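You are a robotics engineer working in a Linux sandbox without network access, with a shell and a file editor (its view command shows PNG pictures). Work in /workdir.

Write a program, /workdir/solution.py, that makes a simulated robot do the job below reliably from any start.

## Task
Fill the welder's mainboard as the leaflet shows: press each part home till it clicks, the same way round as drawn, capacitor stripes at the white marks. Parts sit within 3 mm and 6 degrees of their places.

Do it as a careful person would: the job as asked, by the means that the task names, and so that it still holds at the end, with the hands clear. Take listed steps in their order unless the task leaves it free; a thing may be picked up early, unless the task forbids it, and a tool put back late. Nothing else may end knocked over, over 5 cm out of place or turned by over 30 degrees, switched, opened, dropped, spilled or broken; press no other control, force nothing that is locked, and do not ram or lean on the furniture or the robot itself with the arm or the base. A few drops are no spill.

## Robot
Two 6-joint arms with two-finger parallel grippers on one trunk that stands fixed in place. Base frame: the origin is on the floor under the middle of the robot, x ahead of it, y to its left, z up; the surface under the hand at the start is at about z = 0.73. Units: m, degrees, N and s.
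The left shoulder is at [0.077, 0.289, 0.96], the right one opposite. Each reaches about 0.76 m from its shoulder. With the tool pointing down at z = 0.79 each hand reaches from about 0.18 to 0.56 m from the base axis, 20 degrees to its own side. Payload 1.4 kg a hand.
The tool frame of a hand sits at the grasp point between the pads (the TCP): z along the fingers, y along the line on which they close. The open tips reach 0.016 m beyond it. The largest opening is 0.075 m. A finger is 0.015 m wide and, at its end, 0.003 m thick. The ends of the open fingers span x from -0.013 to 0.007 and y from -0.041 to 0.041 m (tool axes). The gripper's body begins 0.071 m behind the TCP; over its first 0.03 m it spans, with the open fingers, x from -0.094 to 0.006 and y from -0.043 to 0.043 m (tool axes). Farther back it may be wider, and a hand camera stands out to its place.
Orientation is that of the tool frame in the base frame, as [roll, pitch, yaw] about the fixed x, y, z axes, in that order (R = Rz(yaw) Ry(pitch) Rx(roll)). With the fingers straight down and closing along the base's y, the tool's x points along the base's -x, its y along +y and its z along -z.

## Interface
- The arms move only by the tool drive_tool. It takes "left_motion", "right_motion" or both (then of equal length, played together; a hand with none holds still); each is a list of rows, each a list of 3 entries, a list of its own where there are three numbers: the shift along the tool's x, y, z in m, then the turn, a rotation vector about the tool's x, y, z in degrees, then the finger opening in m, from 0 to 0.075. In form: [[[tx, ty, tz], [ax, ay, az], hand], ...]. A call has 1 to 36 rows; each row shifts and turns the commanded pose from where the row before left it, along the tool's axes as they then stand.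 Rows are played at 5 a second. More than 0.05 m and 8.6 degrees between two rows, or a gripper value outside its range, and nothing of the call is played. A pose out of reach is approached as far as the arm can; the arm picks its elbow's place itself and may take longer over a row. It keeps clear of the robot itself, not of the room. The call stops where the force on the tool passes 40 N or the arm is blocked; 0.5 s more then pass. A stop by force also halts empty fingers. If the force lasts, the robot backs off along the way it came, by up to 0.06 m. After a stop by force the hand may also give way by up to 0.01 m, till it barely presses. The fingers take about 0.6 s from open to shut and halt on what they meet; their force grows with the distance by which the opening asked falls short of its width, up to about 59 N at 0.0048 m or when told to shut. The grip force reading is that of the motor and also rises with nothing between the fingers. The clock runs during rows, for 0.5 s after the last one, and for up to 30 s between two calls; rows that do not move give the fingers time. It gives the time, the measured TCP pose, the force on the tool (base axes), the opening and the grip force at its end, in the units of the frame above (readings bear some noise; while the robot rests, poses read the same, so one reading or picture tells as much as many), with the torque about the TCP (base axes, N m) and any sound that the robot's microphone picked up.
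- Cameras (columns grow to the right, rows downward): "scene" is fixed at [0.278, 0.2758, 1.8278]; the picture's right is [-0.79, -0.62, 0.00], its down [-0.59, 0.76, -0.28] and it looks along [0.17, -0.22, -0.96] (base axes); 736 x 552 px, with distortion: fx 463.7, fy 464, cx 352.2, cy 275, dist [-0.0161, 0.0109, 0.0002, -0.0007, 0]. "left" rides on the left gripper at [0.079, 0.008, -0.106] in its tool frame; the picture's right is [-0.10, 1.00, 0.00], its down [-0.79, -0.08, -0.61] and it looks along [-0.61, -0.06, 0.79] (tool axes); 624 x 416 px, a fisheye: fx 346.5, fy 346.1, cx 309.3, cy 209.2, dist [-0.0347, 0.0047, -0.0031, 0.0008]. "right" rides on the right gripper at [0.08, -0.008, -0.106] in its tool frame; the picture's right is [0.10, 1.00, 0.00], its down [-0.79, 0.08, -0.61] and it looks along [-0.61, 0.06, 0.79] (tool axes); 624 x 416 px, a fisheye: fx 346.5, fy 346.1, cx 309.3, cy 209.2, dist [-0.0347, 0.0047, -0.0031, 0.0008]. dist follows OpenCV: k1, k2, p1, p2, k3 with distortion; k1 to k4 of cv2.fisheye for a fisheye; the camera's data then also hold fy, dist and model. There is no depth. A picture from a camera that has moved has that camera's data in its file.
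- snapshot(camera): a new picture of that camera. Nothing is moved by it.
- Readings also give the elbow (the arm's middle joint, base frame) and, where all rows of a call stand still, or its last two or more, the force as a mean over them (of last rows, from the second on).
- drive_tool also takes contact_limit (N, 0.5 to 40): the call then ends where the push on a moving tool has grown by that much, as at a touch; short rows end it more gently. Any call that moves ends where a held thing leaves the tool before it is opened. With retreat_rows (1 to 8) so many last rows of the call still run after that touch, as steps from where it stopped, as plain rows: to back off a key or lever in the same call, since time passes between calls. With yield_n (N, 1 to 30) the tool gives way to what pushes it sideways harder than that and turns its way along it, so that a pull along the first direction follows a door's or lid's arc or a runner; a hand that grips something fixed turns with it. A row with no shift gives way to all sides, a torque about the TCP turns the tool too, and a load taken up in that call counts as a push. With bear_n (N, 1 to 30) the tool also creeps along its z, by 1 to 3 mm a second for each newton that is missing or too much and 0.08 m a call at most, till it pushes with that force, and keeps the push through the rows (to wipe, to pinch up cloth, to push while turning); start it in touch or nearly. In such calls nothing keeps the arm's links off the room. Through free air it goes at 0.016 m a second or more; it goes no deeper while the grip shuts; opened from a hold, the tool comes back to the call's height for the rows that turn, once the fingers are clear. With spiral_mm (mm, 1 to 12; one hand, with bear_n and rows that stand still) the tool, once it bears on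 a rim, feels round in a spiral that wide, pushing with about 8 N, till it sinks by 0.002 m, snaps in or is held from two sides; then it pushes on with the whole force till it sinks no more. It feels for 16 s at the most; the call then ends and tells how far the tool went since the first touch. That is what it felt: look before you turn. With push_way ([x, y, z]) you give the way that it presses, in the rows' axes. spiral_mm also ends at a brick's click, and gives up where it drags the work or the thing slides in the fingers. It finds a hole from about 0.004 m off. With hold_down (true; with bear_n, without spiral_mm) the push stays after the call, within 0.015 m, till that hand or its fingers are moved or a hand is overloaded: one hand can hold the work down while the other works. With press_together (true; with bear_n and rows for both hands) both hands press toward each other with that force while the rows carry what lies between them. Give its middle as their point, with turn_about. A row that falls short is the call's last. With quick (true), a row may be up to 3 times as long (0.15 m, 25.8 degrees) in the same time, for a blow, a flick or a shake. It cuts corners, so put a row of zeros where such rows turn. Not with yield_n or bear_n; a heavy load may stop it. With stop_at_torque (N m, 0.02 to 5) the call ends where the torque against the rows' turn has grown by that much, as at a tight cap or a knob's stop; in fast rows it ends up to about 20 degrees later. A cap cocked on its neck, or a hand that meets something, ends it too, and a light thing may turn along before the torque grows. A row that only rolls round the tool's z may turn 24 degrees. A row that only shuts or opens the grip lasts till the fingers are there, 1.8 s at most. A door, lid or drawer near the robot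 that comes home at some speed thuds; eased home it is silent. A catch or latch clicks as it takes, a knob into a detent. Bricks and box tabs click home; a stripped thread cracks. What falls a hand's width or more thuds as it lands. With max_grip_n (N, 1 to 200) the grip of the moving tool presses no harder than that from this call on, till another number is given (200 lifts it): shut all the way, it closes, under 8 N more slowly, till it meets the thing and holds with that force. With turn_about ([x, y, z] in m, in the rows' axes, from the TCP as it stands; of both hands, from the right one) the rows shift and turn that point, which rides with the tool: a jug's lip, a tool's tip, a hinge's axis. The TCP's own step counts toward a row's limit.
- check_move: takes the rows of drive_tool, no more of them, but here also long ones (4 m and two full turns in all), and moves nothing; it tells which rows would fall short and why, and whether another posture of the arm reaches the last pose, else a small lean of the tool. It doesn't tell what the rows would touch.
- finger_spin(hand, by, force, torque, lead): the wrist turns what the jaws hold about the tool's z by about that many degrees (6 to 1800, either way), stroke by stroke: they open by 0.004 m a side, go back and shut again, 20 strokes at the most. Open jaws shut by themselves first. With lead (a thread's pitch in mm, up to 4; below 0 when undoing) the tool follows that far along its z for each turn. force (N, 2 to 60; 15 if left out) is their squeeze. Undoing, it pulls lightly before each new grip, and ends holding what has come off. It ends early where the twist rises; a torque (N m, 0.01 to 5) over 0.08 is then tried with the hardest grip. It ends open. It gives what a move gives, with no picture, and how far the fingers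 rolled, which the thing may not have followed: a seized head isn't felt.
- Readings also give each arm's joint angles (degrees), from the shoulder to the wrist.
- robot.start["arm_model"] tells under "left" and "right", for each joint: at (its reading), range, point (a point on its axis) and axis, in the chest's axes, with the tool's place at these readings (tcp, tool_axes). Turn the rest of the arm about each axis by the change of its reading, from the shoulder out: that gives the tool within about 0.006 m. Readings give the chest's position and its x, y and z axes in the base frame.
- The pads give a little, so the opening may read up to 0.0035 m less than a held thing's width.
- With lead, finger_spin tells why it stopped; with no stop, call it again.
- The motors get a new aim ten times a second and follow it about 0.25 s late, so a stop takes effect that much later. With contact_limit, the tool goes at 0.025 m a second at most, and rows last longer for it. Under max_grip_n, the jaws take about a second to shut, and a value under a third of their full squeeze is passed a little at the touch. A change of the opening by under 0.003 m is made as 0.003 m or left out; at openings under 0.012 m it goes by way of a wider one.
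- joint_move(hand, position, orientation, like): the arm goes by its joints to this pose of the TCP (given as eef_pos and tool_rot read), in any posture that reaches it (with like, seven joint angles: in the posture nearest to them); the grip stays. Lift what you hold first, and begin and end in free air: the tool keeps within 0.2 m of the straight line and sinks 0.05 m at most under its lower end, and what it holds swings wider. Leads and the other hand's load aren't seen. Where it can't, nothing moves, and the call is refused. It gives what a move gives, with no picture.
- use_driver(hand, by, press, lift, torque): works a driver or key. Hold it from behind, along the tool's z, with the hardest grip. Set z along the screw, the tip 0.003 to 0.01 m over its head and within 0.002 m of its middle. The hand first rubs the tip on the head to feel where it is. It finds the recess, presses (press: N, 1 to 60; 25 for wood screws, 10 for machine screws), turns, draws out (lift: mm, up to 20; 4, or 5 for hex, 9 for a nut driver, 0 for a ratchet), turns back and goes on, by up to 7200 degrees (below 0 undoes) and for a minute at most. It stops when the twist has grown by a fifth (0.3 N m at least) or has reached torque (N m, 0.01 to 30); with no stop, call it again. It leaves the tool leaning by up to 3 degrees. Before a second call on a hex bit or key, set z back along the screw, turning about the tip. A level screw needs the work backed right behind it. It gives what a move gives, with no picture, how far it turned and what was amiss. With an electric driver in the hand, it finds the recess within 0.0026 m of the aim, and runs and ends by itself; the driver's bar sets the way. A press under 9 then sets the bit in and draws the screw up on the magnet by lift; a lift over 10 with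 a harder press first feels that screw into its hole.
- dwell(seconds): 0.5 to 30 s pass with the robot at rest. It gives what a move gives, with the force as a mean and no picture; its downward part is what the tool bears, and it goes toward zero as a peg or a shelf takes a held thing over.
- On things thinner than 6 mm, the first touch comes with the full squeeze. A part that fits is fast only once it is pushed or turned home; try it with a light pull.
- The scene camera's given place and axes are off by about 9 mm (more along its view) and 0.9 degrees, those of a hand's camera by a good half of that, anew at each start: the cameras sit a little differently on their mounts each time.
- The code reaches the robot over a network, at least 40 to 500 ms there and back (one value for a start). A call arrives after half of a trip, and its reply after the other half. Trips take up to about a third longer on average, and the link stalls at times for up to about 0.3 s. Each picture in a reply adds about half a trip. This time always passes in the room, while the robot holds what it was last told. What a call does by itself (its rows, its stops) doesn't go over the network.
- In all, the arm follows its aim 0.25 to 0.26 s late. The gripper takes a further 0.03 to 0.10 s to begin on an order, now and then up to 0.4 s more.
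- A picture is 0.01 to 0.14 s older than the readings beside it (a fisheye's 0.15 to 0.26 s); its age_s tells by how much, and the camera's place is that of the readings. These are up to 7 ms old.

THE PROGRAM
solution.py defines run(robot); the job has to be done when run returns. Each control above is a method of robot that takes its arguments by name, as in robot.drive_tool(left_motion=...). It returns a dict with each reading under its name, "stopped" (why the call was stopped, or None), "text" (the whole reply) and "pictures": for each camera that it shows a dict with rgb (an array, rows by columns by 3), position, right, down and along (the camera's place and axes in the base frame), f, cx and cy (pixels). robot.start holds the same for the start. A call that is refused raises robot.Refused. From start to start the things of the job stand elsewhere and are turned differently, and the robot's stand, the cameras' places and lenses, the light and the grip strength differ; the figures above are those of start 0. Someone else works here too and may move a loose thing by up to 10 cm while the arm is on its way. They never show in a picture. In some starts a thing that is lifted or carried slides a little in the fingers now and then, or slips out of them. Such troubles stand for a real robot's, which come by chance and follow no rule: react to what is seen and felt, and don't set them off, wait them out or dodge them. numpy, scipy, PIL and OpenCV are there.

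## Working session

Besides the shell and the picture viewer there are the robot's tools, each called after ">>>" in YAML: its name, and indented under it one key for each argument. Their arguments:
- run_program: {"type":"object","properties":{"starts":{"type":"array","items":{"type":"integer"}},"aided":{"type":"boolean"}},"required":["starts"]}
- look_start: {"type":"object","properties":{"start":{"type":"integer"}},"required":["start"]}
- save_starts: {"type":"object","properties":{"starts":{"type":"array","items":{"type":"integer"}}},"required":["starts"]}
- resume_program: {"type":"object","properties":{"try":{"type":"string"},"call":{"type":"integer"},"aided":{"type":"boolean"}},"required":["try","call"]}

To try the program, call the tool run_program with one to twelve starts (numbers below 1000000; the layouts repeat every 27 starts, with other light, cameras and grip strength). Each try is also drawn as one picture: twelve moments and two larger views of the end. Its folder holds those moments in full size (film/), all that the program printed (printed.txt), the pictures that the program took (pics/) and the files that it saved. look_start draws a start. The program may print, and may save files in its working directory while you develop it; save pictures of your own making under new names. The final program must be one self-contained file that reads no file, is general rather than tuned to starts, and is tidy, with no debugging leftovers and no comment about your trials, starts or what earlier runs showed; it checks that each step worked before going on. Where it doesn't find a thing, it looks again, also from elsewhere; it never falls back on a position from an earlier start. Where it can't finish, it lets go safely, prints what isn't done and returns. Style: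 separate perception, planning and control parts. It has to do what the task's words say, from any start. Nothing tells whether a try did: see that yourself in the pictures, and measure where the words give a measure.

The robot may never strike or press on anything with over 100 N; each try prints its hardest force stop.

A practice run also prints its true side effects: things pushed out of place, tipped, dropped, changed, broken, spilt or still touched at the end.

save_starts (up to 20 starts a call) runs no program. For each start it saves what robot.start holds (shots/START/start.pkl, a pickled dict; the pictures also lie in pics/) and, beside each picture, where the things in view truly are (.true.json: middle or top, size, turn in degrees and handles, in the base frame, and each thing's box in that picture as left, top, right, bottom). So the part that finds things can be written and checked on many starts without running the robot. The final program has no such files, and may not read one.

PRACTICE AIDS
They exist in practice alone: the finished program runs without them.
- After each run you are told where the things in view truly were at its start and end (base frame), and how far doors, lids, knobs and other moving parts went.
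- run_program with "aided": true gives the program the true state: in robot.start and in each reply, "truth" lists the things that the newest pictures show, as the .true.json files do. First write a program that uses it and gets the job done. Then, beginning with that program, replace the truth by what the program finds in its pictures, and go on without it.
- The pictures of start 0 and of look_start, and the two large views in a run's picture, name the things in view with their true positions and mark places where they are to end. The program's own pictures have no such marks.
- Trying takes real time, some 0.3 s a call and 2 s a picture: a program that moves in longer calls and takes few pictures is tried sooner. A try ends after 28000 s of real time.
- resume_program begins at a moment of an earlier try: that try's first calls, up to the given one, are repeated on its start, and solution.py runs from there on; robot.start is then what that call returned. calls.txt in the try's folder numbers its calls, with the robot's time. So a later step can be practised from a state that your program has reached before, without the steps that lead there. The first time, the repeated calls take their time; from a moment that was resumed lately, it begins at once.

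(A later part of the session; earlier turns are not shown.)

```bash
cd /workdir/dev; cat src/f_control.py; cat log.py
```

```text
# ----------------------------------------------------------------- Control

STIFFNESS = np.array([80.0, 80, 80, 10, 10, 10])
# How far a command must lead its link to drag it backward and forward.
FRICTION = np.radians([[-0.58, -2.25, -0.9, -1.3, -1.22, -0.94], [0.56, 1.75, 0.8, 1.15, 1.17, 0.94]])
# Play between motor and link, and the lead at which it is taken up.
PLAY = np.radians([[0.19, 0.08, 0, 0, 0.12, 0.09], [0.15, 1.6, 1, 1, 1, 0.85]])
# How far a joint strays from where a short move should leave it.
SCATTER = np.radians([0.1, 0.08, 0.2, 0.08, 0.07, 0.1])
SMALLEST_MOVE = np.radians([0.04, 0.04, 0.08, 0.06, 0.06, 0.1])


class Halted(Exception):
    """The robot has cut a move short."""


class Arm:
    """One arm, moved joint by joint with its friction made up for."""

    def __init__(self, robot, hand, calibration):
        self.robot, self.hand, self.calibration = robot, hand, calibration
        self.chain = calibration.chains[hand]
        self.friction = FRICTION.copy()
        self.jaw = WIDEST
        self.correction = np.eye(4)
        self.push = np.zeros(3)
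        self.sounds = []
        self.command = self.chain.read(robot.start, hand)
        self.aim = self.chain.forward(self.command)
        self.in_step = False
        self.take(robot.start)

    def take(self, reply):
        self.reply = reply  #dev
        self.sense(self.chain.read(reply, self.hand))
        self.opening = reply[self.hand + "_opening"]
        self.sounds += re.findall(r"\b(snap|pop)", reply.get("text", "").partition("heard:")[2])
        if "heard:" in reply.get("text", ""):  #dev
            say("heard", reply["text"].partition("heard:")[2].split("\n")[0])  #dev

    def sense(self, joints):
        self.joints = joints
        self.links = joints - PLAY[0] * np.clip((self.command - joints) / PLAY[1], -1, 1)

    def tool(self, links=None):
        return self.correction @ self.calibration.tool(self.hand, self.links if links is None else links)[0]

    def jacobian(self, links, point):
        """How a point that rides with the tool moves and turns, in the base axes."""
        frame, jacobian = self.calibration.tool(self.hand, links)
        return adjoint(pose(-frame[:3, :3] @ point)) @ jacobian

    def reach(self, goal, links=None):
        return self.calibration.reach(self.hand, inverse(self.correction) @ goal,
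                                      self.links if links is None else links)

    def jump(self, joints):
        """Let the arm find its own way to these joints; the command is then known exactly."""
        frame = self.chain.forward(joints)
        position = frame[:3, 3].round(4)
        angles = Rotation.from_matrix(frame[:3, :3]).as_euler("xyz", degrees=True).round(1)
        like = np.insert(np.degrees(joints), 2, 0)
        try:
            self.robot.joint_move(hand=self.hand, position=position.tolist(), orientation=angles.tolist(),
                                  like=like.round(1).tolist())
        except self.robot.Refused:
            return
        self.aim = pose(position, Rotation.from_euler("xyz", angles, degrees=True).as_matrix())
        self.command, self.in_step = joints, True
        self.take(self.robot.dwell(seconds=0.6))

    def regain_step(self):
        """In free air: after a stop, make the robot's command the one that is assumed here."""
        if not self.in_step:
            self.jump(self.links + self.friction.mean(axis=0))

    def rows_to(self, command):
        """Rows that take the commanded pose to these joints, rounded as the robot rounds them."""
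        goal, rows = self.chain.forward(command), []
        step = step_between(self.aim, goal)
        count = int(max(np.linalg.norm(step[:3]) / 0.047, np.linalg.norm(step[3:]) / (8 * DEG))) + 1
        for left in range(count, 0, -1):
            step = step_between(self.aim, goal) / left
            shift, angles = step[:3].round(4), np.degrees(step[3:]).round(2)
            self.aim = self.aim @ pose(shift, turn(np.radians(angles)))
            rows.append([shift.tolist(), angles.tolist(), round(float(self.jaw), 4)])
        self.command = command
        return rows

    def play(self, commands):
        """Send joint commands, five a second."""
        low, high = self.chain.limits
        commands = np.clip(commands, np.where(np.arange(6) == ELBOW, 0.5 * ELBOW_MIN, low), high)
        rows = [entry for command in commands for entry in self.rows_to(command)]
        for first in range(0, len(rows), 36):
            reply = self.robot.drive_tool(**{self.hand + "_motion": rows[first:first + 36]})
            self.take(reply)
            if reply["stopped"] or "out of reach" in reply["text"]:
                say("!!", reply["stopped"], re.findall("out of reach.*", reply["text"]))  #dev
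                self.aim, self.command, self.push = read_pose(reply, self.hand), self.joints, np.zeros(3)
                self.in_step = False
                if not reply["stopped"]:
                    self.regain_step()
                raise Halted

    def lead(self, sides):
        return np.where(sides > 0, self.friction[1], self.friction[0])

    def slack(self, share=0.6):
        """A command under which no joint slips."""
        middle = self.friction.mean(axis=0)
        return self.links + middle + share * (np.clip(self.command - self.links, *self.friction) - middle)

    def follow(self, path, least=SMALLEST_MOVE, learn=True):
        """Take the links along a path of joint angles; a joint doesn't turn back for less than the least move."""
        commands, resting = [], self.slack()
        held, sides, run = self.links, np.zeros(6), np.zeros(6)
        for links in path:
            move = links - held
            moving = (np.abs(move) > least) | (move * sides > 0)
            turning = moving & (move * sides <= 0)
            sides = np.where(moving, np.sign(move), sides)
            if turning.any() and not commands:
                commands.append(np.where(turning, held + 0.85 * self.lead(sides), resting))
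            run = np.where(turning, 0, run) + moving * np.abs(move)
            held = np.where(moving, links, held)
            commands.append(np.where(sides == 0, resting, held + self.lead(sides)))
        self.push = np.zeros(3)
        self.play(commands + commands[-1:])
        if learn and np.abs(held - self.links).max() > 1.5 * DEG:
            say("out of step", ((held - self.links) / DEG).round(1))  #dev
            self.in_step = False
        if learn and self.in_step:
            miss = np.clip(held - self.links, -0.6 * DEG, 0.6 * DEG) * (run > 0.5 * DEG)
            self.friction += 0.4 * miss * [sides < 0, sides > 0]
            self.friction = np.clip(self.friction, FRICTION - 0.9 * DEG, FRICTION + 0.9 * DEG)

    def line(self, links, goal, shares):
        """The joints at these shares of the straight way to a goal."""
        start, path = self.tool(links), []
        for share in shares:
            links = self.reach(blend(start, goal, share), links)[0]
            path.append(links)
        return path

    def glide(self, *legs):
        """Move the tool in straight lines; a leg is a goal pose and a step length."""
        path = [self.links]
        for goal, pace in legs:
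            step = step_between(self.tool(path[-1]), goal)
            count = int(max(np.linalg.norm(step[:3]), 0.3 * np.linalg.norm(step[3:])) / pace) + 2
            shares = np.arange(1, count + 1) / count
            path += self.line(path[-1], goal, 0.4 * shares + 0.3 * (1 - np.cos(np.pi * shares)))
        self.follow(path[1:], 2 * SMALLEST_MOVE)

    def creep(self, goal):
        """Go slowly toward a pose that the tool may not get to."""
        rows = int(np.linalg.norm(goal[:3, 3] - self.tool()[:3, 3]) / (2.5 * MM)) + 2
        self.follow(self.line(self.links, goal, np.arange(1, rows + 1) / rows), learn=False)

    def landing(self, links, grip, goal):
        """How a held part would miss its goal if the shoulder lowered it, and how the joints change that."""
        jacobian = self.jacobian(links, grip[:3, 3])
        onto_level = np.eye(6)
        onto_level[:2, 2] = -jacobian[:2, SHOULDER] / jacobian[2, SHOULDER]
        return onto_level @ pose_error(self.tool(links) @ grip, goal), onto_level @ jacobian

    def nudge(self, grip, goal, height, leeway):
        """Bring a held part closer to this height over its goal with the fewest joints; False if it is there."""
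        error, jacobian = self.landing(self.links, grip, goal)
        error[2] += height
        return self.correct(error, jacobian, leeway)

    def steer(self, goal, leeway):
        return self.correct(pose_error(self.tool(), goal), self.jacobian(self.links, np.zeros(3)), leeway)

    def correct(self, error, jacobian, leeway):
        error, jacobian = error / leeway, jacobian / leeway[:, None]
        if np.abs(error).max() < 1:
            return False
        options = []
        for count in range(1, 7):
            for chosen in map(list, itertools.combinations(range(6), count)):
                move = np.zeros(6)
                move[chosen] = np.linalg.lstsq(jacobian[:, chosen], error, rcond=None)[0]
                risk = ((jacobian[:, chosen] * SCATTER[chosen]) ** 2).sum()
                options.append((((jacobian @ move - error) ** 2).sum() + risk, move))
        move = min(options, key=lambda option: option[0])[1]
        self.follow([self.links + move * share for share in (0.5, 1)])
        return True

    def lower(self, point, depth):
        """Lower a point that rides with the tool, by the shoulder alone."""
        move = np.eye(6)[SHOULDER] * -depth / self.jacobian(self.links, point)[2, SHOULDER]
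        self.follow([self.links + move * share for share in np.linspace(0, 1, 6)[1:]], learn=False)

    def bear(self, point, force, way, goal=None, rows=5):
        """Press with a point that rides with the tool, ready to give this way, while the tool goes to a goal."""
        shares = np.linspace(0, 1, rows + 1)
        path = [self.links] * len(shares) if goal is None else self.line(self.links, goal, shares)
        jacobians = [self.jacobian(links, point) for links in path]
        giving = np.linalg.solve(jacobians[-1], np.r_[way / np.linalg.norm(way) * MM, 0, 0, 0]) / (0.05 * DEG)
        middle, band = self.friction.mean(axis=0), np.ptp(self.friction, axis=0) / 2
        ready = band * np.clip(giving + (path[-1] - self.links) / (0.3 * DEG), -1, 1)
        commands = [links + middle + ready + jacobian[:3].T @ push / STIFFNESS
                    for links, jacobian, push in zip(path, jacobians, np.linspace(self.push, force, len(shares)))]
        self.push = force
        self.play([commands[0] - 0.15 * ready] + commands[1:] + commands[-1:])

    def relax(self):
        """Slowly take all push off the tool."""
        rows = 2 + int(np.linalg.norm(self.push) / 4)
        self.push = np.zeros(3)
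        self.play(np.linspace(self.command, self.links + self.friction.mean(axis=0), rows + 1)[1:])

    def set_jaw(self, opening):
        self.jaw = min(opening, WIDEST)
        self.play([self.slack(0.85)] * 2)


class Eye:
    """A hand's camera."""

    def __init__(self, robot, arm):
        self.robot, self.arm, self.gripper = robot, arm, Gripper(arm.hand)
        data = robot.start["pictures"][arm.hand]
        self.lens = Lens(data)
        self.mount = self.nominal = inverse(read_camera(data)) @ arm.chain.forward(arm.joints)
        self.mount_prior = carried(spread((2.8, 2.8, 5.5), 0.4), self.mount)
        self.settle_mount(self.view(data))

    def view(self, data):
        return View(self.lens, data["rgb"], self.arm.tool(), self.mount, self.gripper.pieces(self.arm.opening))

    def look(self):
        """A new view; the camera's data tell where the arm has crept to since its last reading."""
        arm = self.arm
        data = self.robot.snapshot(camera=arm.hand)["pictures"][arm.hand]
        arm.sense(arm.chain.reach(read_camera(data) @ self.nominal, arm.joints)[0])
        return self.view(data)

    def settle_mount(self, view):
        fit = view.find_mount(self.mount, self.mount_prior)
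        if fit.likeness > 0.55:
            self.mount, self.mount_prior = fit.frame, self.mount_prior + 0.1 * fit.information
        return fit


import pickle as _pk, time as _time, traceback as _tb
_LOG=[]; _N=[0]
def note(tag,**k): _LOG.append((tag,_N[0],k))
_TXT=[]
np.set_printoptions(suppress=True,linewidth=200,legacy='1.25') if int(np.__version__[0])>1 else np.set_printoptions(suppress=True,linewidth=200)
def mmdeg(error): return (error * np.repeat([1 / MM, 1 / DEG], 3)).round(1)
def say(*a):
    _TXT.append(f'{_N[0]:4d} '+' '.join(map(str,a)))
    with open('say.txt','a') as f: f.write(_TXT[-1]+'\n')
class _Rec:
    def __init__(s,robot): s.r=robot; s.start=robot.start; s.Refused=robot.Refused
    def __getattr__(s,name):
        def call(**k):
            rep=getattr(s.r,name)(**k); _N[0]+=1
            note('call',name=name,args=k,reply={a:({c:{x:y for x,y in p.items() if x!='rgb'} for c,p in b.items()} if a=='pictures' and b else b) for a,b in rep.items()})
            return rep
        return call
_view=Eye.view
def _v(s,data):
    v=_view(s,data); v.n=_N[0]; note('view',hand=s.arm.hand,tool=s.arm.tool(),mount=s.mount,opening=s.arm.opening,links=s.arm.links,joints=s.arm.joints,command=s.arm.command); return v
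Eye.view=_v
_run=run
def run(robot):
    t=_time.process_time()
    try: _run(_Rec(robot))
    finally:
        _pk.dump((robot.start,_LOG),open('log.pkl','wb')); print('cpu',round(_time.process_time()-t),' '.join(l.split('RESULT')[1].strip().replace(' ',':') for l in _TXT if 'RESULT' in l and not l.endswith(' 0')))
```

```bash
cd /workdir/dev; cat src/c1_view.py
```

```text
TABLE = 0.73
WORK_AREA = np.array([[0.24, -0.62], [0.72, 0.62]])
SIGHT = 0.42
UNLIKE = 9.0


class Item:
    """A loose part and where it was last seen; a stray one wasn't found as the parts are laid out."""

    def __init__(self, kind, frame, stray=False):
        self.kind, self.frame, self.stray = kind, frame, stray
        self.merit = self.likeness = self.fill = 0.0

    def centre(self):
        return apply(self.frame, self.kind.middle)

    def squared(self):
        return upright(self.frame[:3, 3], yaw_of(self.frame))


class Scene:
    """What is known of the board and its parts; sought is the part in work, as last known."""

    def __init__(self):
        self.board = None
        self.filled = []
        self.loose = []
        self.sought = None

    def move_board(self, board):
        """Take a better estimate of the board's pose; the parts were placed by it."""
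        for item in self.loose:
            item.frame = board @ inverse(self.board) @ item.frame
        self.board = board

    def items(self, kind):
        return [item for item in self.loose if item.kind.base is kind]

    def missing(self, kind):
        """How many parts of this kind are neither seated nor known to lie somewhere."""
        return sum(place.kind is kind and place not in self.filled for place in LEAFLET) - len(self.items(kind))

    def table(self):
        return self.board[2, 3] - BOARD_HEIGHT

    def on_table(self):
        return [item for item in self.loose if item.frame[2, 3] < self.table() + BOARD_HEIGHT / 2]

    def board_pieces(self):
        return ([(BARE_BOARD, HERE)] + [(place.shape, place.frame) for place in LEAFLET]
                + [(shape, place.seat) for place in self.filled for shape, _ in place.kind.pieces])


def in_work_area(points):
    return ((points[..., :2] > WORK_AREA[0]) & (points[..., :2] < WORK_AREA[1])).all(axis=-1)


def disc(radius):
    return cv2.getStructuringElement(cv2.MORPH_ELLIPSE, (2 * radius + 1,) * 2)


def tones(image):
    return np.log(np.asarray(image, np.float32) + 30)


def mismatch(seen, expected, shade, tint):
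    """How unlike two colours are, given their leeway in brightness and in hue."""
    difference = tones(seen) - tones(expected)
    light = difference.mean(axis=-1)
    hue = ((difference - light[..., None]) ** 2).sum(axis=-1)
    return np.minimum((light / shade) ** 2 + hue / tint ** 2, UNLIKE)


def surface(image, region, colour):
    """A plain surface's colour across the picture, continued under what lies on it."""
    small = cv2.resize(image, None, fx=0.25, fy=0.25, interpolation=cv2.INTER_AREA)
    region = cv2.resize(np.float32(region), None, fx=0.25, fy=0.25, interpolation=cv2.INTER_AREA) > 0.99
    plain = np.float32(colour)
    for shade, tint, reach in ((0.3, 0.07, 10), (0.16, 0.05, 6), (0.13, 0.04, 4), (0.12, 0.035, 3)):
        weight = np.float32(region * (1 - mismatch(small, plain, shade, tint) / UNLIKE) ** 2 + 1e-6)
        stack = np.dstack([small * weight[..., None], weight])
        stack = blurred(stack, reach) + 0.01 * blurred(stack, 4 * reach)
        plain = stack[..., :3] / stack[..., 3:]
    return cv2.resize(plain, image.shape[1::-1])


def grip_prior(kind, grip, slide, sink, pitch):
    """How far a held part may slide between the pads, sink, and pitch about them."""
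    closing, up = np.eye(3)[1], grip[:3, 2]
    frame = pose(apply(grip, kind.pinch), np.c_[np.cross(closing, up), closing, up])
    return carried(spread((slide, 0.7, sink), (1, pitch, 5 if kind.round else 1)), inverse(frame) @ grip)


class View(Picture):
    """A hand camera's picture with its place in the room."""

    def __init__(self, lens, rgb, tool, mount, hand_pieces):
        super().__init__(lens, rgb, UP)
        self.hand = Body(hand_pieces, mount)
        self.whole = np.r_[0, 0, lens.size]
        self.hold(tool, mount)
        self.balance()

    def hold(self, tool, mount):
        """Set the tool's pose in the room, and before the camera."""
        self.camera, self.mount = tool @ inverse(mount), mount
        self.up, self.hand.frame = self.camera[2, :3], mount

    def balance(self):
        """Scale the colours so that the mat has its usual one."""
        image = self.image[::4, ::4]
        red, green, blue = np.moveaxis(image, -1, 0)
        mat = (blue > 1.15 * red) & (blue > green) & (green > 0.72 * blue) & (blue > 80) & (blue < 250)
        if mat.sum() > 200:
            self.image *= np.float32(MAT) / np.median(image[mat], axis=0)

    def body(self, pieces, frame):
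        return Body(pieces, inverse(self.camera) @ frame)

    def part(self, item):
        return self.body(item.kind.pieces, item.frame)

    def fixtures(self, scene):
        return [self.body(scene.board_pieces(), scene.board), self.body([(CRADLE, HERE)], scene.board), self.hand]

    def scenery(self, scene, without=None):
        return self.fixtures(scene) + [self.part(item) for item in scene.loose if item is not without]

    def ground(self, pixels, height):
        """Where the rays through these pixels meet a level plane."""
        rays = self.lens.ray(pixels) @ self.camera[:3, :3].T
        return self.camera[:3, 3] + rays * (height - self.camera[2, 3]) / np.minimum(rays[..., 2:], -0.05)

    def pixel(self, point):
        return self.lens.project(apply(inverse(self.camera), point))

    def exposure(self, body, others):
        """The share of a body that is in the picture and not hidden."""
        pixels = self.lens.project(body.points())
        window = self.lens.window(body.points(), 1)
        if (window[2:] - window[:2]).min() < 4:
            return 0.0
        shown, alone = (Rendering(self.lens, bodies, window, self.up, 1).mask(0).sum()
                        for bodies in ([body] + others, [body]))
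        return shown / max(alone, 1) * ((pixels > 0) & (pixels < self.lens.size)).all(axis=1).mean()

    def find_mount(self, expected, prior):
        """Where the tool truly sits before the camera, from the fingers' outline."""
        fits = []
        for depth in (-7 * MM, 0, 7 * MM):
            bodies = [Body(self.hand.pieces, shifted(self.mount, UP * depth))]
            self.slide(bodies, 0, 24, 3)
            fits.append(self.fit(bodies, 0, prior, (6, 4, 3, 3, 2, 2, 1.5, 1, 1), expected))
        return max(fits, key=lambda fit: fit.likeness)

    def guess_board(self):
        """The board's rough pose: where a rectangle of its size takes in the most green and the least mat."""
        red, green, blue = np.moveaxis(blurred(self.image, 1.5), -1, 0)
        votes = np.float32((green > 1.25 * red) & (green > 1.15 * blue)) - ((blue > 1.25 * red) & (blue > 1.1 * green))
        votes[Rendering(self.lens, [self.hand], self.whole, self.up, 1).mask(0)] = 0
        cell, height = 4 * MM, TABLE + BOARD_HEIGHT
        points = np.dstack(np.meshgrid(*(np.arange(*span, cell) for span in WORK_AREA.T), height))
        plan = cv2.remap(votes, np.float32(self.pixel(points)), None, cv2.INTER_LINEAR)
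        offsets = np.dstack(np.meshgrid(row(101, cell), row(101, cell), 0))
        guesses = []
        for yaw in np.arange(-135, -45, 2) * DEG:
            inside = (np.abs(offsets @ turn(UP * yaw)) <= np.ptp(BARE_BOARD.outline, axis=0) / 2).all(axis=-1)
            score = cv2.filter2D(plan, -1, np.float32(inside), borderType=cv2.BORDER_CONSTANT)
            guesses.append((score.max(), upright(points[np.unravel_index(score.argmax(), score.shape)], yaw)))
        return max(guesses, key=lambda guess: guess[0])[1]

    def fit_board(self, scene, rough=False, extra=()):
        """The board's pose before the camera."""
        bodies = self.scenery(scene) + list(extra)
        if rough:
            whole = [Body(bodies[0].pieces + bodies[1].pieces, bodies[0].frame), self.hand]
            self.slide(whole, 0, 60, 5)
            bodies[0].frame = self.fit(whole, 0, spread(20, 5), (8, 6, 4, 3)).frame
        for scale in (3, 1.8, 1):
            bodies[1].frame = bodies[0].frame
            fit = self.fit(bodies, 0, spread(5, 1.5), (scale,))
        return fit

    def fit_item(self, item, others, prior, reach=0, scales=(4, 2.5, 1.5, 1)):
        """A part's pose in the room; the prior is in the room's axes."""
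        bodies = [self.part(item)] + others
        if reach:
            self.slide(bodies, 0, reach, 2.5)
            self.keep_height(bodies[0], item)
        fit = self.fit(bodies, 0, carried(prior, pose(rotation=item.frame[:3, :3])), scales)
        fit.frame = self.camera @ fit.frame
        return fit

    def find_held(self, kind, taken, scene):
        """The held part's pose before the camera, and whether it has slid from where it was taken."""
        others = self.scenery(scene)

        def fitted(grip, *leeway):
            bodies = [Body(kind.pieces, self.mount @ grip)] + others
            return self.fit(bodies, 0, grip_prior(kind, grip, *leeway), (2.5, 1.5, 1, 1))

        def best(fits):
            return max(fits, key=lambda fit: fit.likeness)

        fit = unmoved = fitted(taken, 0.2, 3, 0.03)
        depths = np.arange(4 * MM, kind.size[2] - kind.tips - 2 * MM, 5 * MM)
        if fit.likeness < 0.8:
            sunk = best(fitted(taken @ pose(-UP * depth), 0.2, 2, 0.03) for depth in depths)
            fit = sunk if sunk.likeness > max(fit.likeness + 0.15, 0.65) else fit
        if fit.likeness < 0.55 and kind is not FUSE:
            swung = best(fitted(turned(taken @ pose(-UP * depth), kind.pinch + UP * depth, [0, pitch * DEG, 0]), 3, 4, 5)
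                         for depth in (0, 8 * MM) for pitch in (-39, -26, -13, 13, 26, 39))
            if swung.likeness > max(fit.likeness + 0.25, 0.7) and angle_between(fit.frame, swung.frame) > 11 * DEG:
                fit = swung
        return fit, fit is not unmoved

    def keep_height(self, body, item):
        """Move a body along its ray, back to the item's height."""
        seen = apply(body.frame, item.kind.middle)
        share = (item.centre()[2] - self.camera[2, 3]) / min(self.camera[2, :3] @ seen, -0.02)
        body.frame = shifted(body.frame, seen * (share - 1))


class Search:
    """Finds the loose parts in a view: what the bare scene doesn't explain is matched to them."""

    def __init__(self, view, scene):
        self.view, self.scene = view, scene
        self.bodies = view.fixtures(scene)
        drawn = Rendering(view.lens, self.bodies, view.whole, view.up, 1)
        points = view.ground(np.dstack(np.meshgrid(*map(np.arange, view.lens.size))), scene.table())[..., :2]
        near = in_work_area(points) & (np.linalg.norm(points - view.camera[:2, 3], axis=-1) < SIGHT)
        on_mat, on_board = drawn.patch == 0, (drawn.paints == PCB).all(axis=1)[drawn.patch]
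        self.novelty = mismatch(view.image, drawn.paint(drawn.match_colours(view.image, 1.5)), 0.3, 0.1)
        for region, colour, tint in ((on_mat, MAT, 0.035), (on_board, PCB, 0.07)):
            plain = surface(view.image, region & near, colour)
            shade = np.where(view.image.sum(axis=-1) < plain.sum(axis=-1), 0.17, 0.09)
            self.novelty[region] = mismatch(view.image, plain, shade, tint)[region]
        table = self.table_top(points, on_mat & near & (mismatch(view.image, MAT, 0.3, 0.06) < 4))
        self.on_mat, self.on_board = (cv2.erode(np.uint8(region & near), disc(2)) > 0
                                      for region in (on_mat & table, on_board))

    @staticmethod
    def table_top(points, mat):
        """Pixels that lie within the outline of the mat."""
        mat = cv2.erode(np.uint8(mat), disc(2)) > 0
        cells = np.clip((points - WORK_AREA[0]) / (2 * MM), 0, 999).astype(np.int32)
        plan = np.zeros((1000, 1000), np.uint8)
        if mat.any():
            cv2.fillConvexPoly(plan, cv2.convexHull(cells[mat]), 1)
        return plan[cells[..., 1], cells[..., 0]] > 0

    def run(self):
        """Bring the scene's loose parts up to date; gives the new ones."""
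        scene, sought = self.scene, self.scene.sought
        self.update()
        poses = laid_out_poses(scene.table())
        if sought is None or scene.missing(sought.kind.base) <= 0:
            return self.discover(poses, self.on_mat)
        lost = sought.kind.base
        found = self.discover({**poses, **stray_poses(sought, scene.table())}, self.on_mat, lost)
        if scene.missing(lost) > 0:
            found += self.discover(stray_poses(sought, scene.board[2, 3] + 3 * MM), self.on_board, lost)
        return found

    def update(self):
        """Follow the known parts that are in view, and forget those that have gone."""
        view, scene = self.view, self.scene
        for item in sorted(scene.loose, key=self.distance):
            others = view.scenery(scene, item)
            if self.distance(item) > SIGHT or view.exposure(view.part(item), others) < 0.75:
                continue
            found = self.refined(item, others, reach=14)
            if (found.likeness > 0.5 and found.fill > 0.1 and not self.overlaps(found, item)
                    and not (item.stray and self.mistaken(found, others))):
                item.frame, item.likeness = found.frame, found.likeness
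            else:
                scene.loose.remove(item)

    def mistaken(self, item, others):
        """Whether the same part in another attitude matches clearly better."""
        rival = self.explain(self.view.pixel(item.centre()), stray_poses(item, item.frame[2, 3]), others)
        return rival is not None and rival.merit > 1.25 * item.merit

    def discover(self, poses, region, lost=None):
        """Add to the scene the parts that lie in a region, each in one of its given poses."""
        view, found = self.view, []
        left = np.float32(region & (self.novelty > 0.6 * UNLIKE))
        for item in self.scene.loose:
            left[self.covered(item)] = 0
        for _ in range(20):
            _, strength, _, seed = cv2.minMaxLoc(blurred(left, 3.5) * left)
            if strength < 0.55:
                break
            item = self.explain(np.array(seed), poses, view.scenery(self.scene))
            cv2.circle(left, seed, 12, 0, -1)
            if item and item.fill > 0.25 and item.likeness > 0.72:
                item.stray = item.kind.base is lost
                left[self.covered(item)] = 0
                if self.stands_out(item):
                    self.scene.loose.append(item)
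                    found.append(item)
        return found

    def distance(self, item):
        return np.linalg.norm(item.centre() - self.view.camera[:3, 3])

    def covered(self, item, margin=4):
        drawn = Rendering(self.view.lens, [self.view.part(item)], self.view.whole, self.view.up, 1)
        return cv2.dilate(np.uint8(drawn.mask(0)), disc(margin)) > 0

    def stands_out(self, item):
        """Whether a part is in full view, and more than a piece of some larger thing."""
        view = self.view
        around = self.covered(item, 9) & ~self.covered(item)
        for other in self.scene.loose:
            around &= ~self.covered(other)
        return (around.any() and (self.novelty[around] > 0.6 * UNLIKE).mean() < 0.4
                and view.exposure(view.part(item), view.scenery(self.scene)) > 0.75 and not self.overlaps(item))

    def overlaps(self, item, former=None):
        return any(np.linalg.norm(item.centre() - other.centre()) < 0.4 * (min(item.kind.size) + min(other.kind.size))
                   for other in self.scene.loose if other is not former)

    def explain(self, seed, poses, others):
        """The part that best accounts for the pixels round a seed."""
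        guesses = [sorted((self.placed(kind, frame, seed) for frame in frames), key=lambda item: -item.merit)[:2]
                   for kind, frames in poses.items()]
        leading = sorted(guesses, key=lambda pair: -pair[0].merit)[:3 if len(poses) == len(KINDS) else 5]
        fitted = [self.refined(item, others) for pair in leading for item in pair if item.merit > 0]
        return max(fitted, key=lambda item: item.merit, default=None)

    def placed(self, kind, frame, seed):
        """A part in this attitude, moved round the seed to where its colours match best."""
        view = self.view
        height = apply(frame, kind.middle)[2]
        item = Item(kind, shifted(frame, view.ground(seed, height) - apply(frame, kind.middle)))
        body = view.part(item)
        reach = int(0.4 * np.ptp(view.lens.project(body.points()), axis=0).max()) + 2
        _, item.merit, _, best = cv2.minMaxLoc(self.gains([body], reach)[0])
        item.frame = shifted(item.frame, view.ground(seed + best - reach, height) - item.centre())
        return item

    def gains(self, bodies, reach):
        """By how many pixels the first body explains the picture better, at each shift; and its area."""
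        view = self.view
        window = view.lens.window(bodies[0].points(), 1)
        total = np.zeros((2 * reach + 1,) * 2, np.float32)
        if (window[2:] - window[:2]).min() < 4:
            return total, 1
        drawn = Rendering(view.lens, bodies, window, view.up, 1)
        size, middle = tuple(window[2:] - window[:2] + 2 * reach), tuple((window[2:] + window[:2] - 1) / 2)
        image, novelty = (cv2.getRectSubPix(np.float32(layer), size, middle) for layer in (view.image, self.novelty))
        shown = drawn.mask(0)
        levels = np.round(drawn.colours[:, 0] / drawn.paints[:, 0] * 3)
        classes = np.unique(np.c_[drawn.paints, levels], axis=0, return_inverse=True)[1].ravel()[drawn.patch]
        for index in np.unique(classes[shown]):
            mask = shown & (classes == index)
            colour = drawn.colours[drawn.patch[mask]].mean(axis=0)
            gain = novelty - mismatch(image, colour, 0.27, 0.075 + 0.3 * tones(colour).std()) - 1
            total += cv2.matchTemplate(np.float32(gain), np.float32(mask), cv2.TM_CCORR)
        return total / UNLIKE, max(shown.sum(), 1)

    def refined(self, item, others, reach=0):
        """The item fitted to the picture; its merit is the area that it explains, by how well."""
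        fit = self.view.fit_item(item, others, spread((8, 8, 2.5), (1, 1, 20)), reach, (3, 2, 1.3, 1))
        item = Item(item.kind, fit.frame, item.stray)
        gain, area = self.gains([self.view.part(item)] + others, 0)
        item.likeness, item.fill = fit.likeness, gain[0, 0] / area
        item.merit = gain[0, 0] * max(fit.likeness - 0.5, 0) ** 2
        return item


def laid_out_poses(table):
    """Upright poses in which the parts are laid out."""
    return {kind: [upright(UP * table, (yaw - 90) * DEG) for yaw in (-36, -12, 12, 36)] for kind in KINDS}


def stray_poses(last, level):
    """Poses in which a part may have come to rest; of two that look the same, the nearer to its last one."""
    before, poses = last.frame @ last.kind.attitude, {}
    for kind, yaw in itertools.product(last.kind.base.stances, range(0, 360, 24)):
        frame = upright(UP * level, yaw * DEG)
        turns = [angle_between(before, frame @ kind.attitude @ upright(0, half)) for half in (0, np.pi)]
        if kind.base.sided or turns[0] < turns[1] + 15 * DEG:
            poses.setdefault(kind, []).append(frame)
    return poses
```

```bash
cd /workdir/dev; cat src/a_geometry.py src/b0_solids.py src/b1_shapes.py
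```

```text
"""Fill the welder's mainboard in the order of its leaflet.

Geometry    rigid transforms
Shapes      the board, its parts and the hand, built from convex solids
Perception  those shapes rendered and fitted to the hand cameras' pictures
Arm model   kinematics, and their calibration against what the cameras see
Planning    grasps that can be reached and touch nothing else
Control     joint moves that make up for friction, and pushes of a set force
Job         survey, then pick, align, press and check each part

Lengths are in m and angles in radians, except in the shape tables (mm).
"""
import contextlib
import itertools
import re

import cv2
import numpy as np
from scipy.spatial import ConvexHull
from scipy.spatial.transform import Rotation

MM = 0.001
DEG = np.pi / 180
UP = np.array([0.0, 0.0, 1.0])
HERE = np.eye(4)


# ---------------------------------------------------------------- Geometry

def turn(vector):
    """Rotation matrix of a rotation vector."""
    return cv2.Rodrigues(np.asarray(vector, float))[0]


def turn_vector(matrix):
    return Rotation.from_matrix(matrix).as_rotvec()


def pose(position=(0, 0, 0), rotation=None):
    result = np.eye(4)
    result[:3, 3] = position
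    if rotation is not None:
        result[:3, :3] = rotation
    return result


def inverse(frame):
    return pose(-frame[:3, :3].T @ frame[:3, 3], frame[:3, :3].T)


def apply(frame, points):
    return np.asarray(points) @ frame[:3, :3].T + frame[:3, 3]


def step_pose(step):
    """Pose of a six-vector: shift, then rotation vector."""
    return pose(step[:3], turn(step[3:]))


def step_between(a, b):
    """Six-vector that leads from pose a to pose b, in the axes of a."""
    relative = inverse(a) @ b
    return np.r_[relative[:3, 3], turn_vector(relative[:3, :3])]


def blend(a, b, share):
    return a @ step_pose(share * step_between(a, b))


def shifted(frame, shift):
    return pose(frame[:3, 3] + shift, frame[:3, :3])


def at_height(frame, height):
    return shifted(frame, UP * (height - frame[2, 3]))


def turned(frame, point, vector):
    """The frame turned about one of its points; the rotation vector is in the parent's axes."""
    centre, rotation = apply(frame, point), turn(vector) @ frame[:3, :3]
    return pose(centre - rotation @ point, rotation)


def upright(position, yaw):
    return pose(position, turn(UP * yaw))


def yaw_of(frame):
    return np.arctan2(frame[1, 0] - frame[0, 1], frame[0, 0] + frame[1, 1])


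def tool_pose(position, yaw=0.0, tilt=0.0):
    """Fingers down, then tilted away from the robot and turned by yaw."""
    return pose(position, turn(UP * yaw) @ turn([0, np.pi - tilt, 0]))


def heading_of(tool):
    return np.arctan2(-tool[0, 1], tool[1, 1])


def tilt_of(tool):
    return np.arctan2(-tool[2, 0], -tool[2, 2])


def angle_between(a, b):
    return np.linalg.norm(step_between(a, b)[3:])


def spread(shift, angle):
    """Information matrix of independent errors in mm and degrees."""
    sigma = np.r_[np.broadcast_to(shift, 3) * MM, np.broadcast_to(angle, 3) * DEG]
    return np.diag(sigma ** -2.0)


def adjoint(frame):
    """Matrix that takes a step in the frame's axes to the same step in its parent's."""
    result = np.zeros((6, 6))
    result[:3, :3] = result[3:, 3:] = frame[:3, :3]
    result[:3, 3:] = np.cross(frame[:3, 3], frame[:3, :3].T).T
    return result


def carried(information, frame):
    """Information on steps in the parent's axes, as information on steps in the frame's."""
    return adjoint(frame).T @ information @ adjoint(frame)


# ------------------------------------------------------------------ Shapes

class Shape:
    """Convex solids, each given as (corner points in mm, colour[, smooth axis]).

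    The faces of a solid that look the same way form a patch of one colour;
    a round solid is one patch all round its smooth axis.
    """

    def __init__(self, solids, scale=1.0):
        self.planes, self.patches, self.hulls, colours, facings, axes = [], [], [], [], [], []
        for corners, colour, *smooth in solids:
            corners = np.asarray(corners, float) * scale * MM
            hull = ConvexHull(corners)
            planes = hull.equations[np.unique(hull.equations.round(5), axis=0, return_index=True)[1]]
            axis = np.argmax(np.abs(planes[:, :3]) * [1, 1.01, 1.02], axis=1)
            side = 2 * axis + (planes[np.arange(len(planes)), axis] < 0)
            if smooth:
                side[axis != smooth[0]] = 6
            sides, patch = np.unique(side, return_inverse=True)
            self.planes.append(planes)
            self.patches.append(patch + len(colours))
            self.hulls.append(corners[hull.simplices])
            colours += [FIN_SHADE if colour == BRASS and s != 4 else colour for s in sides]
            facings += [planes[side == s, :3].mean(axis=0) for s in sides]
            axes += [np.eye(3)[smooth[0]] if s == 6 else np.zeros(3) for s in sides]
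        self.colours = np.array(colours, np.float32)
        self.facings, self.axes = np.array(facings), np.array(axes)
        outlines = [edge_points(triangles, 40 * MM) for triangles in self.hulls]
        self.outline = np.vstack(outlines)
        self.starts = np.cumsum([0] + [len(points) for points in outlines[:-1]])

    def normals(self, eye):
        """The way each patch faces; a round one faces the eye."""
        across = eye - self.axes * (self.axes @ eye)[:, None]
        across /= np.linalg.norm(across, axis=1, keepdims=True) + 1e-9
        return np.where(self.axes.any(axis=1, keepdims=True), across, self.facings)

    def skin(self, spacing):
        return np.vstack([edge_points(triangles, spacing) for triangles in self.hulls])


def edge_points(triangles, spacing):
    """Points along the edges of triangles, no farther apart than the spacing."""
    a, b = triangles.reshape(-1, 3), np.roll(triangles, 1, axis=1).reshape(-1, 3)
    counts = np.ceil(np.linalg.norm(b - a, axis=1) / spacing).astype(int)
    edge = np.repeat(np.arange(len(a)), counts + 1)
    share = np.concatenate([np.linspace(0, 1, count + 1) for count in counts])
    return np.unique((a[edge] + (b - a)[edge] * share[:, None]).round(6), axis=0)


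def block(x, y, length, width, low, high, colour, bevel=0.0):
    half = np.array([length, width, high - low]) / 2
    signs = np.array(list(itertools.product((-1, 1), repeat=3)))
    insets = bevel * (1 - np.eye(3)) if bevel else np.zeros((1, 3))
    corners = np.vstack([signs * (half - inset) for inset in insets])
    return corners + [x, y, (low + high) / 2], colour


def circle(radius, count=20):
    angles = np.arange(count) * 2 * np.pi / count
    return radius * np.c_[np.cos(angles), np.sin(angles)]


def post(x, y, levels, colour, count=20):
    """Upright round solid through (height, diameter) levels."""
    rings = [np.c_[circle(size / 2, count) + [x, y], np.full(count, z)] for z, size in levels]
    return np.vstack(rings), colour, 2


def rod(start, end, z, diameter, colour):
    """Round solid lying along x."""
    ring = circle(diameter / 2, 16) + [0, z]
    return np.vstack([np.c_[np.full(16, x), ring] for x in (start, end)]), colour, 0


def walls(x, y, length, width, thick, low, high, colour):
    """Four walls round an opening of this length and width."""
    return ([block(x + s * (length + thick) / 2, y, thick, width, low, high, colour) for s in (-1, 1)]
            + [block(x, y + s * (width + thick) / 2, length + 2 * thick, thick, low, high, colour)
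               for s in (-1, 1)])


def collar(x, y, bore, thick, high, colour, count=16):
    inner, outer = circle(bore / 2, count), circle(bore / 2 + thick, count)
    pieces = [np.vstack([inner[[k - 1, k]], outer[[k - 1, k]]]) + [x, y] for k in range(count)]
    return [(np.vstack([np.c_[piece, np.full(4, z)] for z in (0, high)]), colour, 2) for piece in pieces]


def row(count, pitch):
    return (np.arange(count) - (count - 1) / 2) * pitch


MAT, PCB, NAVY = (125, 160, 195), (45, 135, 70), (55, 75, 120)
BLACK, DARK, GREY, CHIP = (48, 48, 47), (42, 44, 46), (64, 65, 66), (45, 50, 56)
WHITE, METAL, SILVER, NICKEL = (230, 236, 240), (195, 195, 195), (195, 201, 204), (150, 158, 162)
GOLD, BRASS, FIN_SHADE, COPPER = (170, 135, 60), (168, 147, 85), (82, 76, 42), (170, 85, 35)
TEAL, ORANGE, YELLOW, RED = (68, 175, 168), (230, 138, 72), (203, 175, 48), (172, 62, 52)
BLUE, GREEN = (60, 82, 133), (75, 125, 82)
AMBER, HAZE = (205, 198, 155), (185, 179, 141)


def foot(length, width, pins, pitch, high=5.0):
    """The plug under a part; its bright pins mirror the mat."""
    return ([block(0, 0, length, width, 0, high, DARK)]
            + [block(x, 0, 3, width + 0.3, 0.4, 0.7 * high, MAT) for x in row(pins, pitch)])


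def fuse():
    return [rod(-10.2, 10.2, 5, 9.5, WHITE)] + [rod(s * 10.2, s * 19, 5, 9.7, NICKEL)[:2] for s in (-1, 1)]


def cover():
    return walls(0, 0, 50.4, 48.6, 2.8, 0, 22, AMBER) + [block(0, 0, 50.4, 48.6, 20, 22, HAZE)]


def bridge():
    return foot(28, 21.5, 3, 9.1) + [
        block(0, 0, 34, 27.9, 5, 19.2, DARK, 2.2), block(0, 0, 28.4, 22.5, 18, 19.4, SILVER),
        post(0, 0, [(18.4, 8.4), (20.3, 6.4)], NICKEL, 10)]


def relay():
    return foot(24, 17.8, 3, 7.6) + [block(0, 0, 30, 24.3, 4.9, 32.8, WHITE, 1)]


def terminal(poles, colour):
    length = 10 * poles + 3
    solids = foot(length - 5, 13, poles, 11.5 if poles == 2 else 8.1, 3.9)
    solids.append(block(0, 0, length, 18.8, 3.9, 23.2, colour, 1.5))
    for x in row(poles, 10):
        solids += [post(x, 3, [(22, 7), (23.4, 5.5)], SILVER, 10), block(x, -9.4, 6.7, 0.4, 8.2, 15.8, CHIP)]
    return solids


def snubber():
    return foot(34, 13, 4, 7.25, 4.7) + [block(0, 0, 40, 18.2, 4.7, 33.6, YELLOW, 1.7)]


def heat_sink():
    solids = walls(0, 0, 17, 5.8, 2.9, 0, 36, BRASS)
    for side in (-1, 1):
        solids += [block(x, side * 8.02, 1.55, 4.45, 0, 36, BRASS) for x in row(4, 7)]
        solids += [block(side * 13.75, y, 4.7, 1.55, 0, 36, BRASS) for y in row(3, 5)]
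    return solids


def gate_card():
    return foot(48, 11, 6, 6.15, 5.5) + [
        block(0, 0, 51.3, 12.7, 5.5, 9.8, DARK), block(0, 3, 54, 1.6, 9.8, 43.3, RED),
        block(-12.5, -0.4, 18, 6.8, 11.9, 28.7, YELLOW, 1),
        block(13, 1.05, 18, 3.9, 12.5, 21.1, CHIP), block(13, 1.05, 18, 3.9, 24.2, 32.8, CHIP)]


def choke():
    def section(angle, thick, wide, offset=0.0):
        across = circle(1, 16)[1::2]
        radius = 11.7 + thick * across[:, 0]
        return np.c_[radius * np.sin(angle) + offset * np.cos(angle), wide * across[:, 1],
                     27.05 - radius * np.cos(angle) + offset * np.sin(angle)]

    core = [(np.vstack([section((k + end) * np.pi / 6, 6.55, 6.4) for end in (0, 1)]), GREEN, 1) for k in range(12)]
    turns = [(np.vstack([section(angle, 6.6, 7.05, side) for side in (-1, 1)]), COPPER, 1)
             for angle in np.linspace(0.53, 2 * np.pi - 0.53, 25)]
    return foot(30, 16, 3, 9.8, 5.4) + [block(0, 0, 36.4, 21.6, 5.4, 7.4, DARK)] + core + turns


def transformer():
    return foot(38, 30, 4, 8.1, 4.7) + [
        block(0, 0, 44, 34.5, 4.7, 7.9, DARK), block(0, 0, 43.6, 15.2, 7.9, 41.9, GREY),
        block(0, 0, 27.4, 34.8, 11.8, 38.1, YELLOW, 3.9)]


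def capacitor():
    profile = ((17.75, 0.8), (17.75, 49.7), (17.2, 50.15), (14, 50.15), (14, 0.8))
    stripe = [(r * np.sin(a), -r * np.cos(a), z) for a in row(4, 0.265) for r, z in profile]
    return [post(0, 0, [(0, 34.5), (0.3, 35), (49.7, 35), (50, 34.4)], BLUE, 28),
            post(0, 0, [(49, 28), (50.1, 28)], SILVER, 24), (stripe, WHITE, 2)]


def socket(length, width, pins, pitch, colour=BLACK):
    """Socket for a foot of this size."""
    thick = 2.2 if colour == BLACK else 2.65
    length, width = length + 5.85 - 2 * thick, width + 5.95 - 2 * thick
    return (walls(0, 0, length, width, thick, 0, 5.1, colour) + [block(0, 0, length, width, 0, 0.3, (85, 85, 88))]
            + [block(x, 0, 2.95, 0.63 * width, 0, 0.5, GOLD) for x in row(pins, pitch)])


def ring():
    marks = [block(0, -25.1, 12.1, 7.8, 0, 0.1, WHITE), block(0, -20.3, 11.4, 1.7, 1.8, 8.1, WHITE)]
    return collar(0, 0, 36.2, 2.55, 6.8, BLACK) + marks


def transistor():
    return [block(0, 0, 15.7, 4.8, 0, 20.7, BLACK)]


def fuse_plate():
    return [block(0, 0, 49.8, 47.7, 0, 3, BLACK)]


def fuse_clips():
    return [solid for x in (-14, 14) for solid in (
        block(x, 0, 6.9, 11.1, 3, 5.9, COPPER), *(block(x, y, 6.9, 2.15, 3, 11.7, COPPER) for y in (-6.6, 6.6)))]


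def cradle():
    """The rails and end stands that hold the board."""
    solids = []
    for s in (-1, 1):
        solids += [block(0, s * 103.3, 369.5, 4.4, -6, 1.7, METAL), block(0, s * 97.7, 369.5, 6.8, -6, -2.5, METAL),
                   block(s * 180, 0, 29.6, 227, -32, -25.5, NAVY), block(s * 164.2, 0, 12, 204.4, -25.5, -6, NAVY)]
    return solids


def finger(side, barred):
    """One finger with its pad at y = 0; one of the two carries a cross bar."""
    def level(z, near, far, inner, outer, edge):
        return [(near, side * inner, z), (near, side * outer, z), (far, side * edge, z), (far, side * (edge + 3), z)]

    levels = [level(16, 6.5, -6.2, 0, 2.7, 0), level(-11.3, 7.2, -28.6, 0.3, 6.8, 0.5),
              level(-25, 7.5, -41.3, 1.5, 12, 1.55), level(-53, 8.2, -67.4, 2.5, 22.7, 3.2),
              [(x, side * y, -62.1) for x in (8, -90) for y in (3.9, 23.1)]]
    solids = [(lower + upper, GREY, 2) for lower, upper in zip(levels, levels[1:])]
    if barred:
        solids += [block(-41, side * 13.5, 98, 19.2, -69.8, -62.1, GREY),
                   block(0.55, side * -15.35, 13.4, 38.5, -75, -63.4, GREY)]
    return solids


class Gripper:
    """The shapes of one hand, in its tool frame."""

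    def __init__(self, hand):
        barred = 1 if hand == "left" else -1
        self.fingers = {side: Shape(finger(side, side == barred)) for side in (-1, 1)}
        self.palm = Shape([block(-38.5, 0, 89, 74.8, -95, -75.9, GREY)])

    def pieces(self, opening):
        fingers = [(shape, pose((0, side * opening / 2, 0))) for side, shape in self.fingers.items()]
        return fingers + [(self.palm, np.eye(4))]


class Kind:
    """A kind of part: x runs along it, z up from its foot, and its front faces -y.

    size: its outer measures. plug: those of the section that mates with the board.
    lean: degrees by which it is tipped along and across to enter.
    pinch: y and z of the point to hold it by. tips: how far above its foot the fingers end.
    rim, home: its foot's height over the board as it enters, and when seated.
    hollow: it goes over its socket, not into it. sided: its front differs from its back.
    """

    def __init__(self, shape, size, plug, lean, pinch, tips, rim=5, home=0, hollow=False, sided=False):
        self.base, self.attitude, self.rolls = self, HERE, 0
        self.pieces, self.outline = [(shape, HERE)], shape.outline
        self.size, self.plug, self.pinch = np.array(size) * MM, np.array(plug) * MM, np.r_[0, pinch] * MM
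        self.tips, self.rim, self.home = tips * MM, rim * MM, home * MM
        self.lean, self.hollow, self.sided = lean, hollow, sided
        self.middle, self.round = UP * self.size[2] / 2, size[0] == size[1]
        sides = [turn([90 * DEG, 0, 0]) @ turn(UP * spin * DEG) for spin in range(0, 360, 45 if self.round else 90)]
        toppled = [Toppled(self, roll) for roll in sides + [turn([np.pi, 0, 0])] if size[2] > 15]
        self.stances = [self] + [stance for stance in toppled if stance.steady]


class Toppled:
    """A kind of part as it rests on its side or its top; attitude is its own frame in a level one."""

    def __init__(self, base, roll):
        faces = ConvexHull((base.outline - base.middle) @ roll.T).equations
        face = faces[np.argmax(faces[:, 2] / faces[:, 3])]
        rotation = turn(np.cross(face[:3], -UP)) @ roll
        points = base.outline @ rotation.T
        self.size = np.ptp(points, axis=0)
        self.base, self.rolls, self.steady = base, 1 - round(roll[2, 2]), -face[2] > np.cos(10 * DEG)
        self.attitude = pose(-points.min(axis=0) - self.size * [0.5, 0.5, 0], rotation)
        self.pieces, self.outline = [(base.pieces[0][0], self.attitude)], apply(self.attitude, base.outline)
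        self.middle, self.pinch = UP * self.size[2] / 2, apply(self.attitude, base.pinch)
        self.tips = self.pinch[2] - 10 * MM if self.pinch[2] > 15 * MM else MM
        self.round = base.round and self.rolls == 2


FUSE = Kind(Shape(fuse()), (38, 10, 10), (37, 0), (5, 0), (0, 5), 1, rim=10.7, home=5.9, hollow=True)
COVER = Kind(Shape(cover()), (56, 54, 24), (51, 49), (3.5, 3.5), (0, 14), 5, rim=3, hollow=True)
BRIDGE = Kind(Shape(bridge(), 0.975), (34, 28, 19), (28, 22), (4.5, 7), (0, 14), 9.5)
RELAY = Kind(Shape(relay()), (30, 24, 34), (24, 18), (5, 8), (0, 21), 12)
TERMINAL_4 = Kind(Shape(terminal(4, TEAL)), (43, 19, 23), (38, 13), (3.5, 9), (0, 15), 10.5, rim=4.5, sided=True)
TERMINAL_2 = Kind(Shape(terminal(2, ORANGE)), (23, 19, 23), (18, 13), (6, 9), (0, 15), 10.5, rim=4.5, sided=True)
SNUBBER = Kind(Shape(snubber()), (40, 19, 34), (34, 13), (3.5, 10), (0, 20), 11)
HEAT_SINK = Kind(Shape(heat_sink()), (32, 20, 36), (17, 6), (6, 13), (0, 20), 9, rim=21, hollow=True)
CARD = Kind(Shape(gate_card()), (54, 13, 44), (48, 11), (3, 10), (2.7, 23), 12, sided=True)
CHOKE = Kind(Shape(choke(), 0.97), (37, 22, 46), (30, 16), (4, 9), (0, 27), 15)
TRANSFORMER = Kind(Shape(transformer()), (44, 36, 43), (38, 30), (3.5, 5.5), (0, 25), 13)
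CAPACITOR = Kind(Shape(capacitor(), 0.985), (35, 35, 50), (0, 35), (0, 6), (0, 32), 20, rim=7, sided=True)
for _n, _k in list(globals().items()):  #dev
    if isinstance(_k, Kind):  #dev
        _k.name, _k.shape = _n.lower(), _k.pieces[0][0]  #dev
        for _i, _t in enumerate(_k.stances[1:]):  #dev
            _t.name = f"{_k.name}/{_i}"  #dev


class Place:
    """Where a part belongs: mm to the right of the board's middle, and away from the robot."""

    def __init__(self, label, kind, right, away, solids):
        self.label, self.kind, self.shape = label, kind, Shape(solids)
        self.frame = pose((right * MM, away * MM, 0))
        self.seat = shifted(self.frame, UP * kind.home)


LEAFLET = [
    Place("F1", FUSE, -130, -46.5, fuse_clips()),
    Place("F2", FUSE, -130, -73.5, fuse_clips()),
    Place("F1 F2", COVER, -130, -60, fuse_plate()),
    Place("D1", BRIDGE, -40, 4, socket(28, 22, 3, 8.9)),
    Place("K2", RELAY, -92, 4, socket(24, 18, 3, 7.65)),
    Place("K1", RELAY, -140, 4, socket(24, 18, 3, 7.65)),
    Place("X1", TERMINAL_4, 68, -72, socket(38, 13, 4, 8.1, TEAL)),
    Place("X2", TERMINAL_2, 134, -72, socket(18, 13, 2, 11.4, ORANGE)),
    Place("C5", SNUBBER, -56, -62, socket(34, 13, 4, 7.25)),
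    Place("C6", SNUBBER, 2, -62, socket(34, 13, 4, 7.25)),
    Place("Q1", HEAT_SINK, 12, 4, transistor()),
    Place("Q2", HEAT_SINK, 60, 4, transistor()),
    Place("G1", CARD, 126, 17, socket(48.4, 11.2, 6, 6.15, WHITE)),
    Place("G2", CARD, 126, -23, socket(48.4, 11.2, 6, 6.15, WHITE)),
    Place("L1", CHOKE, 138, 66, socket(29.6, 15.8, 3, 9.6)),
    Place("T1", TRANSFORMER, 78, 66, socket(37.6, 29.7, 4, 8.1)),
    Place("C4", CAPACITOR, 18, 66, ring()),
    Place("C3", CAPACITOR, -34, 66, ring()),
    Place("C2", CAPACITOR, -86, 66, ring()),
    Place("C1", CAPACITOR, -138, 66, ring()),
]
BARE_BOARD = Shape([block(0, 0, 339.9, 200.2, -1.6, 0, PCB)])
CRADLE = Shape(cradle())
BOARD_HEIGHT = 30.5 * MM
KINDS = list(dict.fromkeys(place.kind for place in LEAFLET))
```

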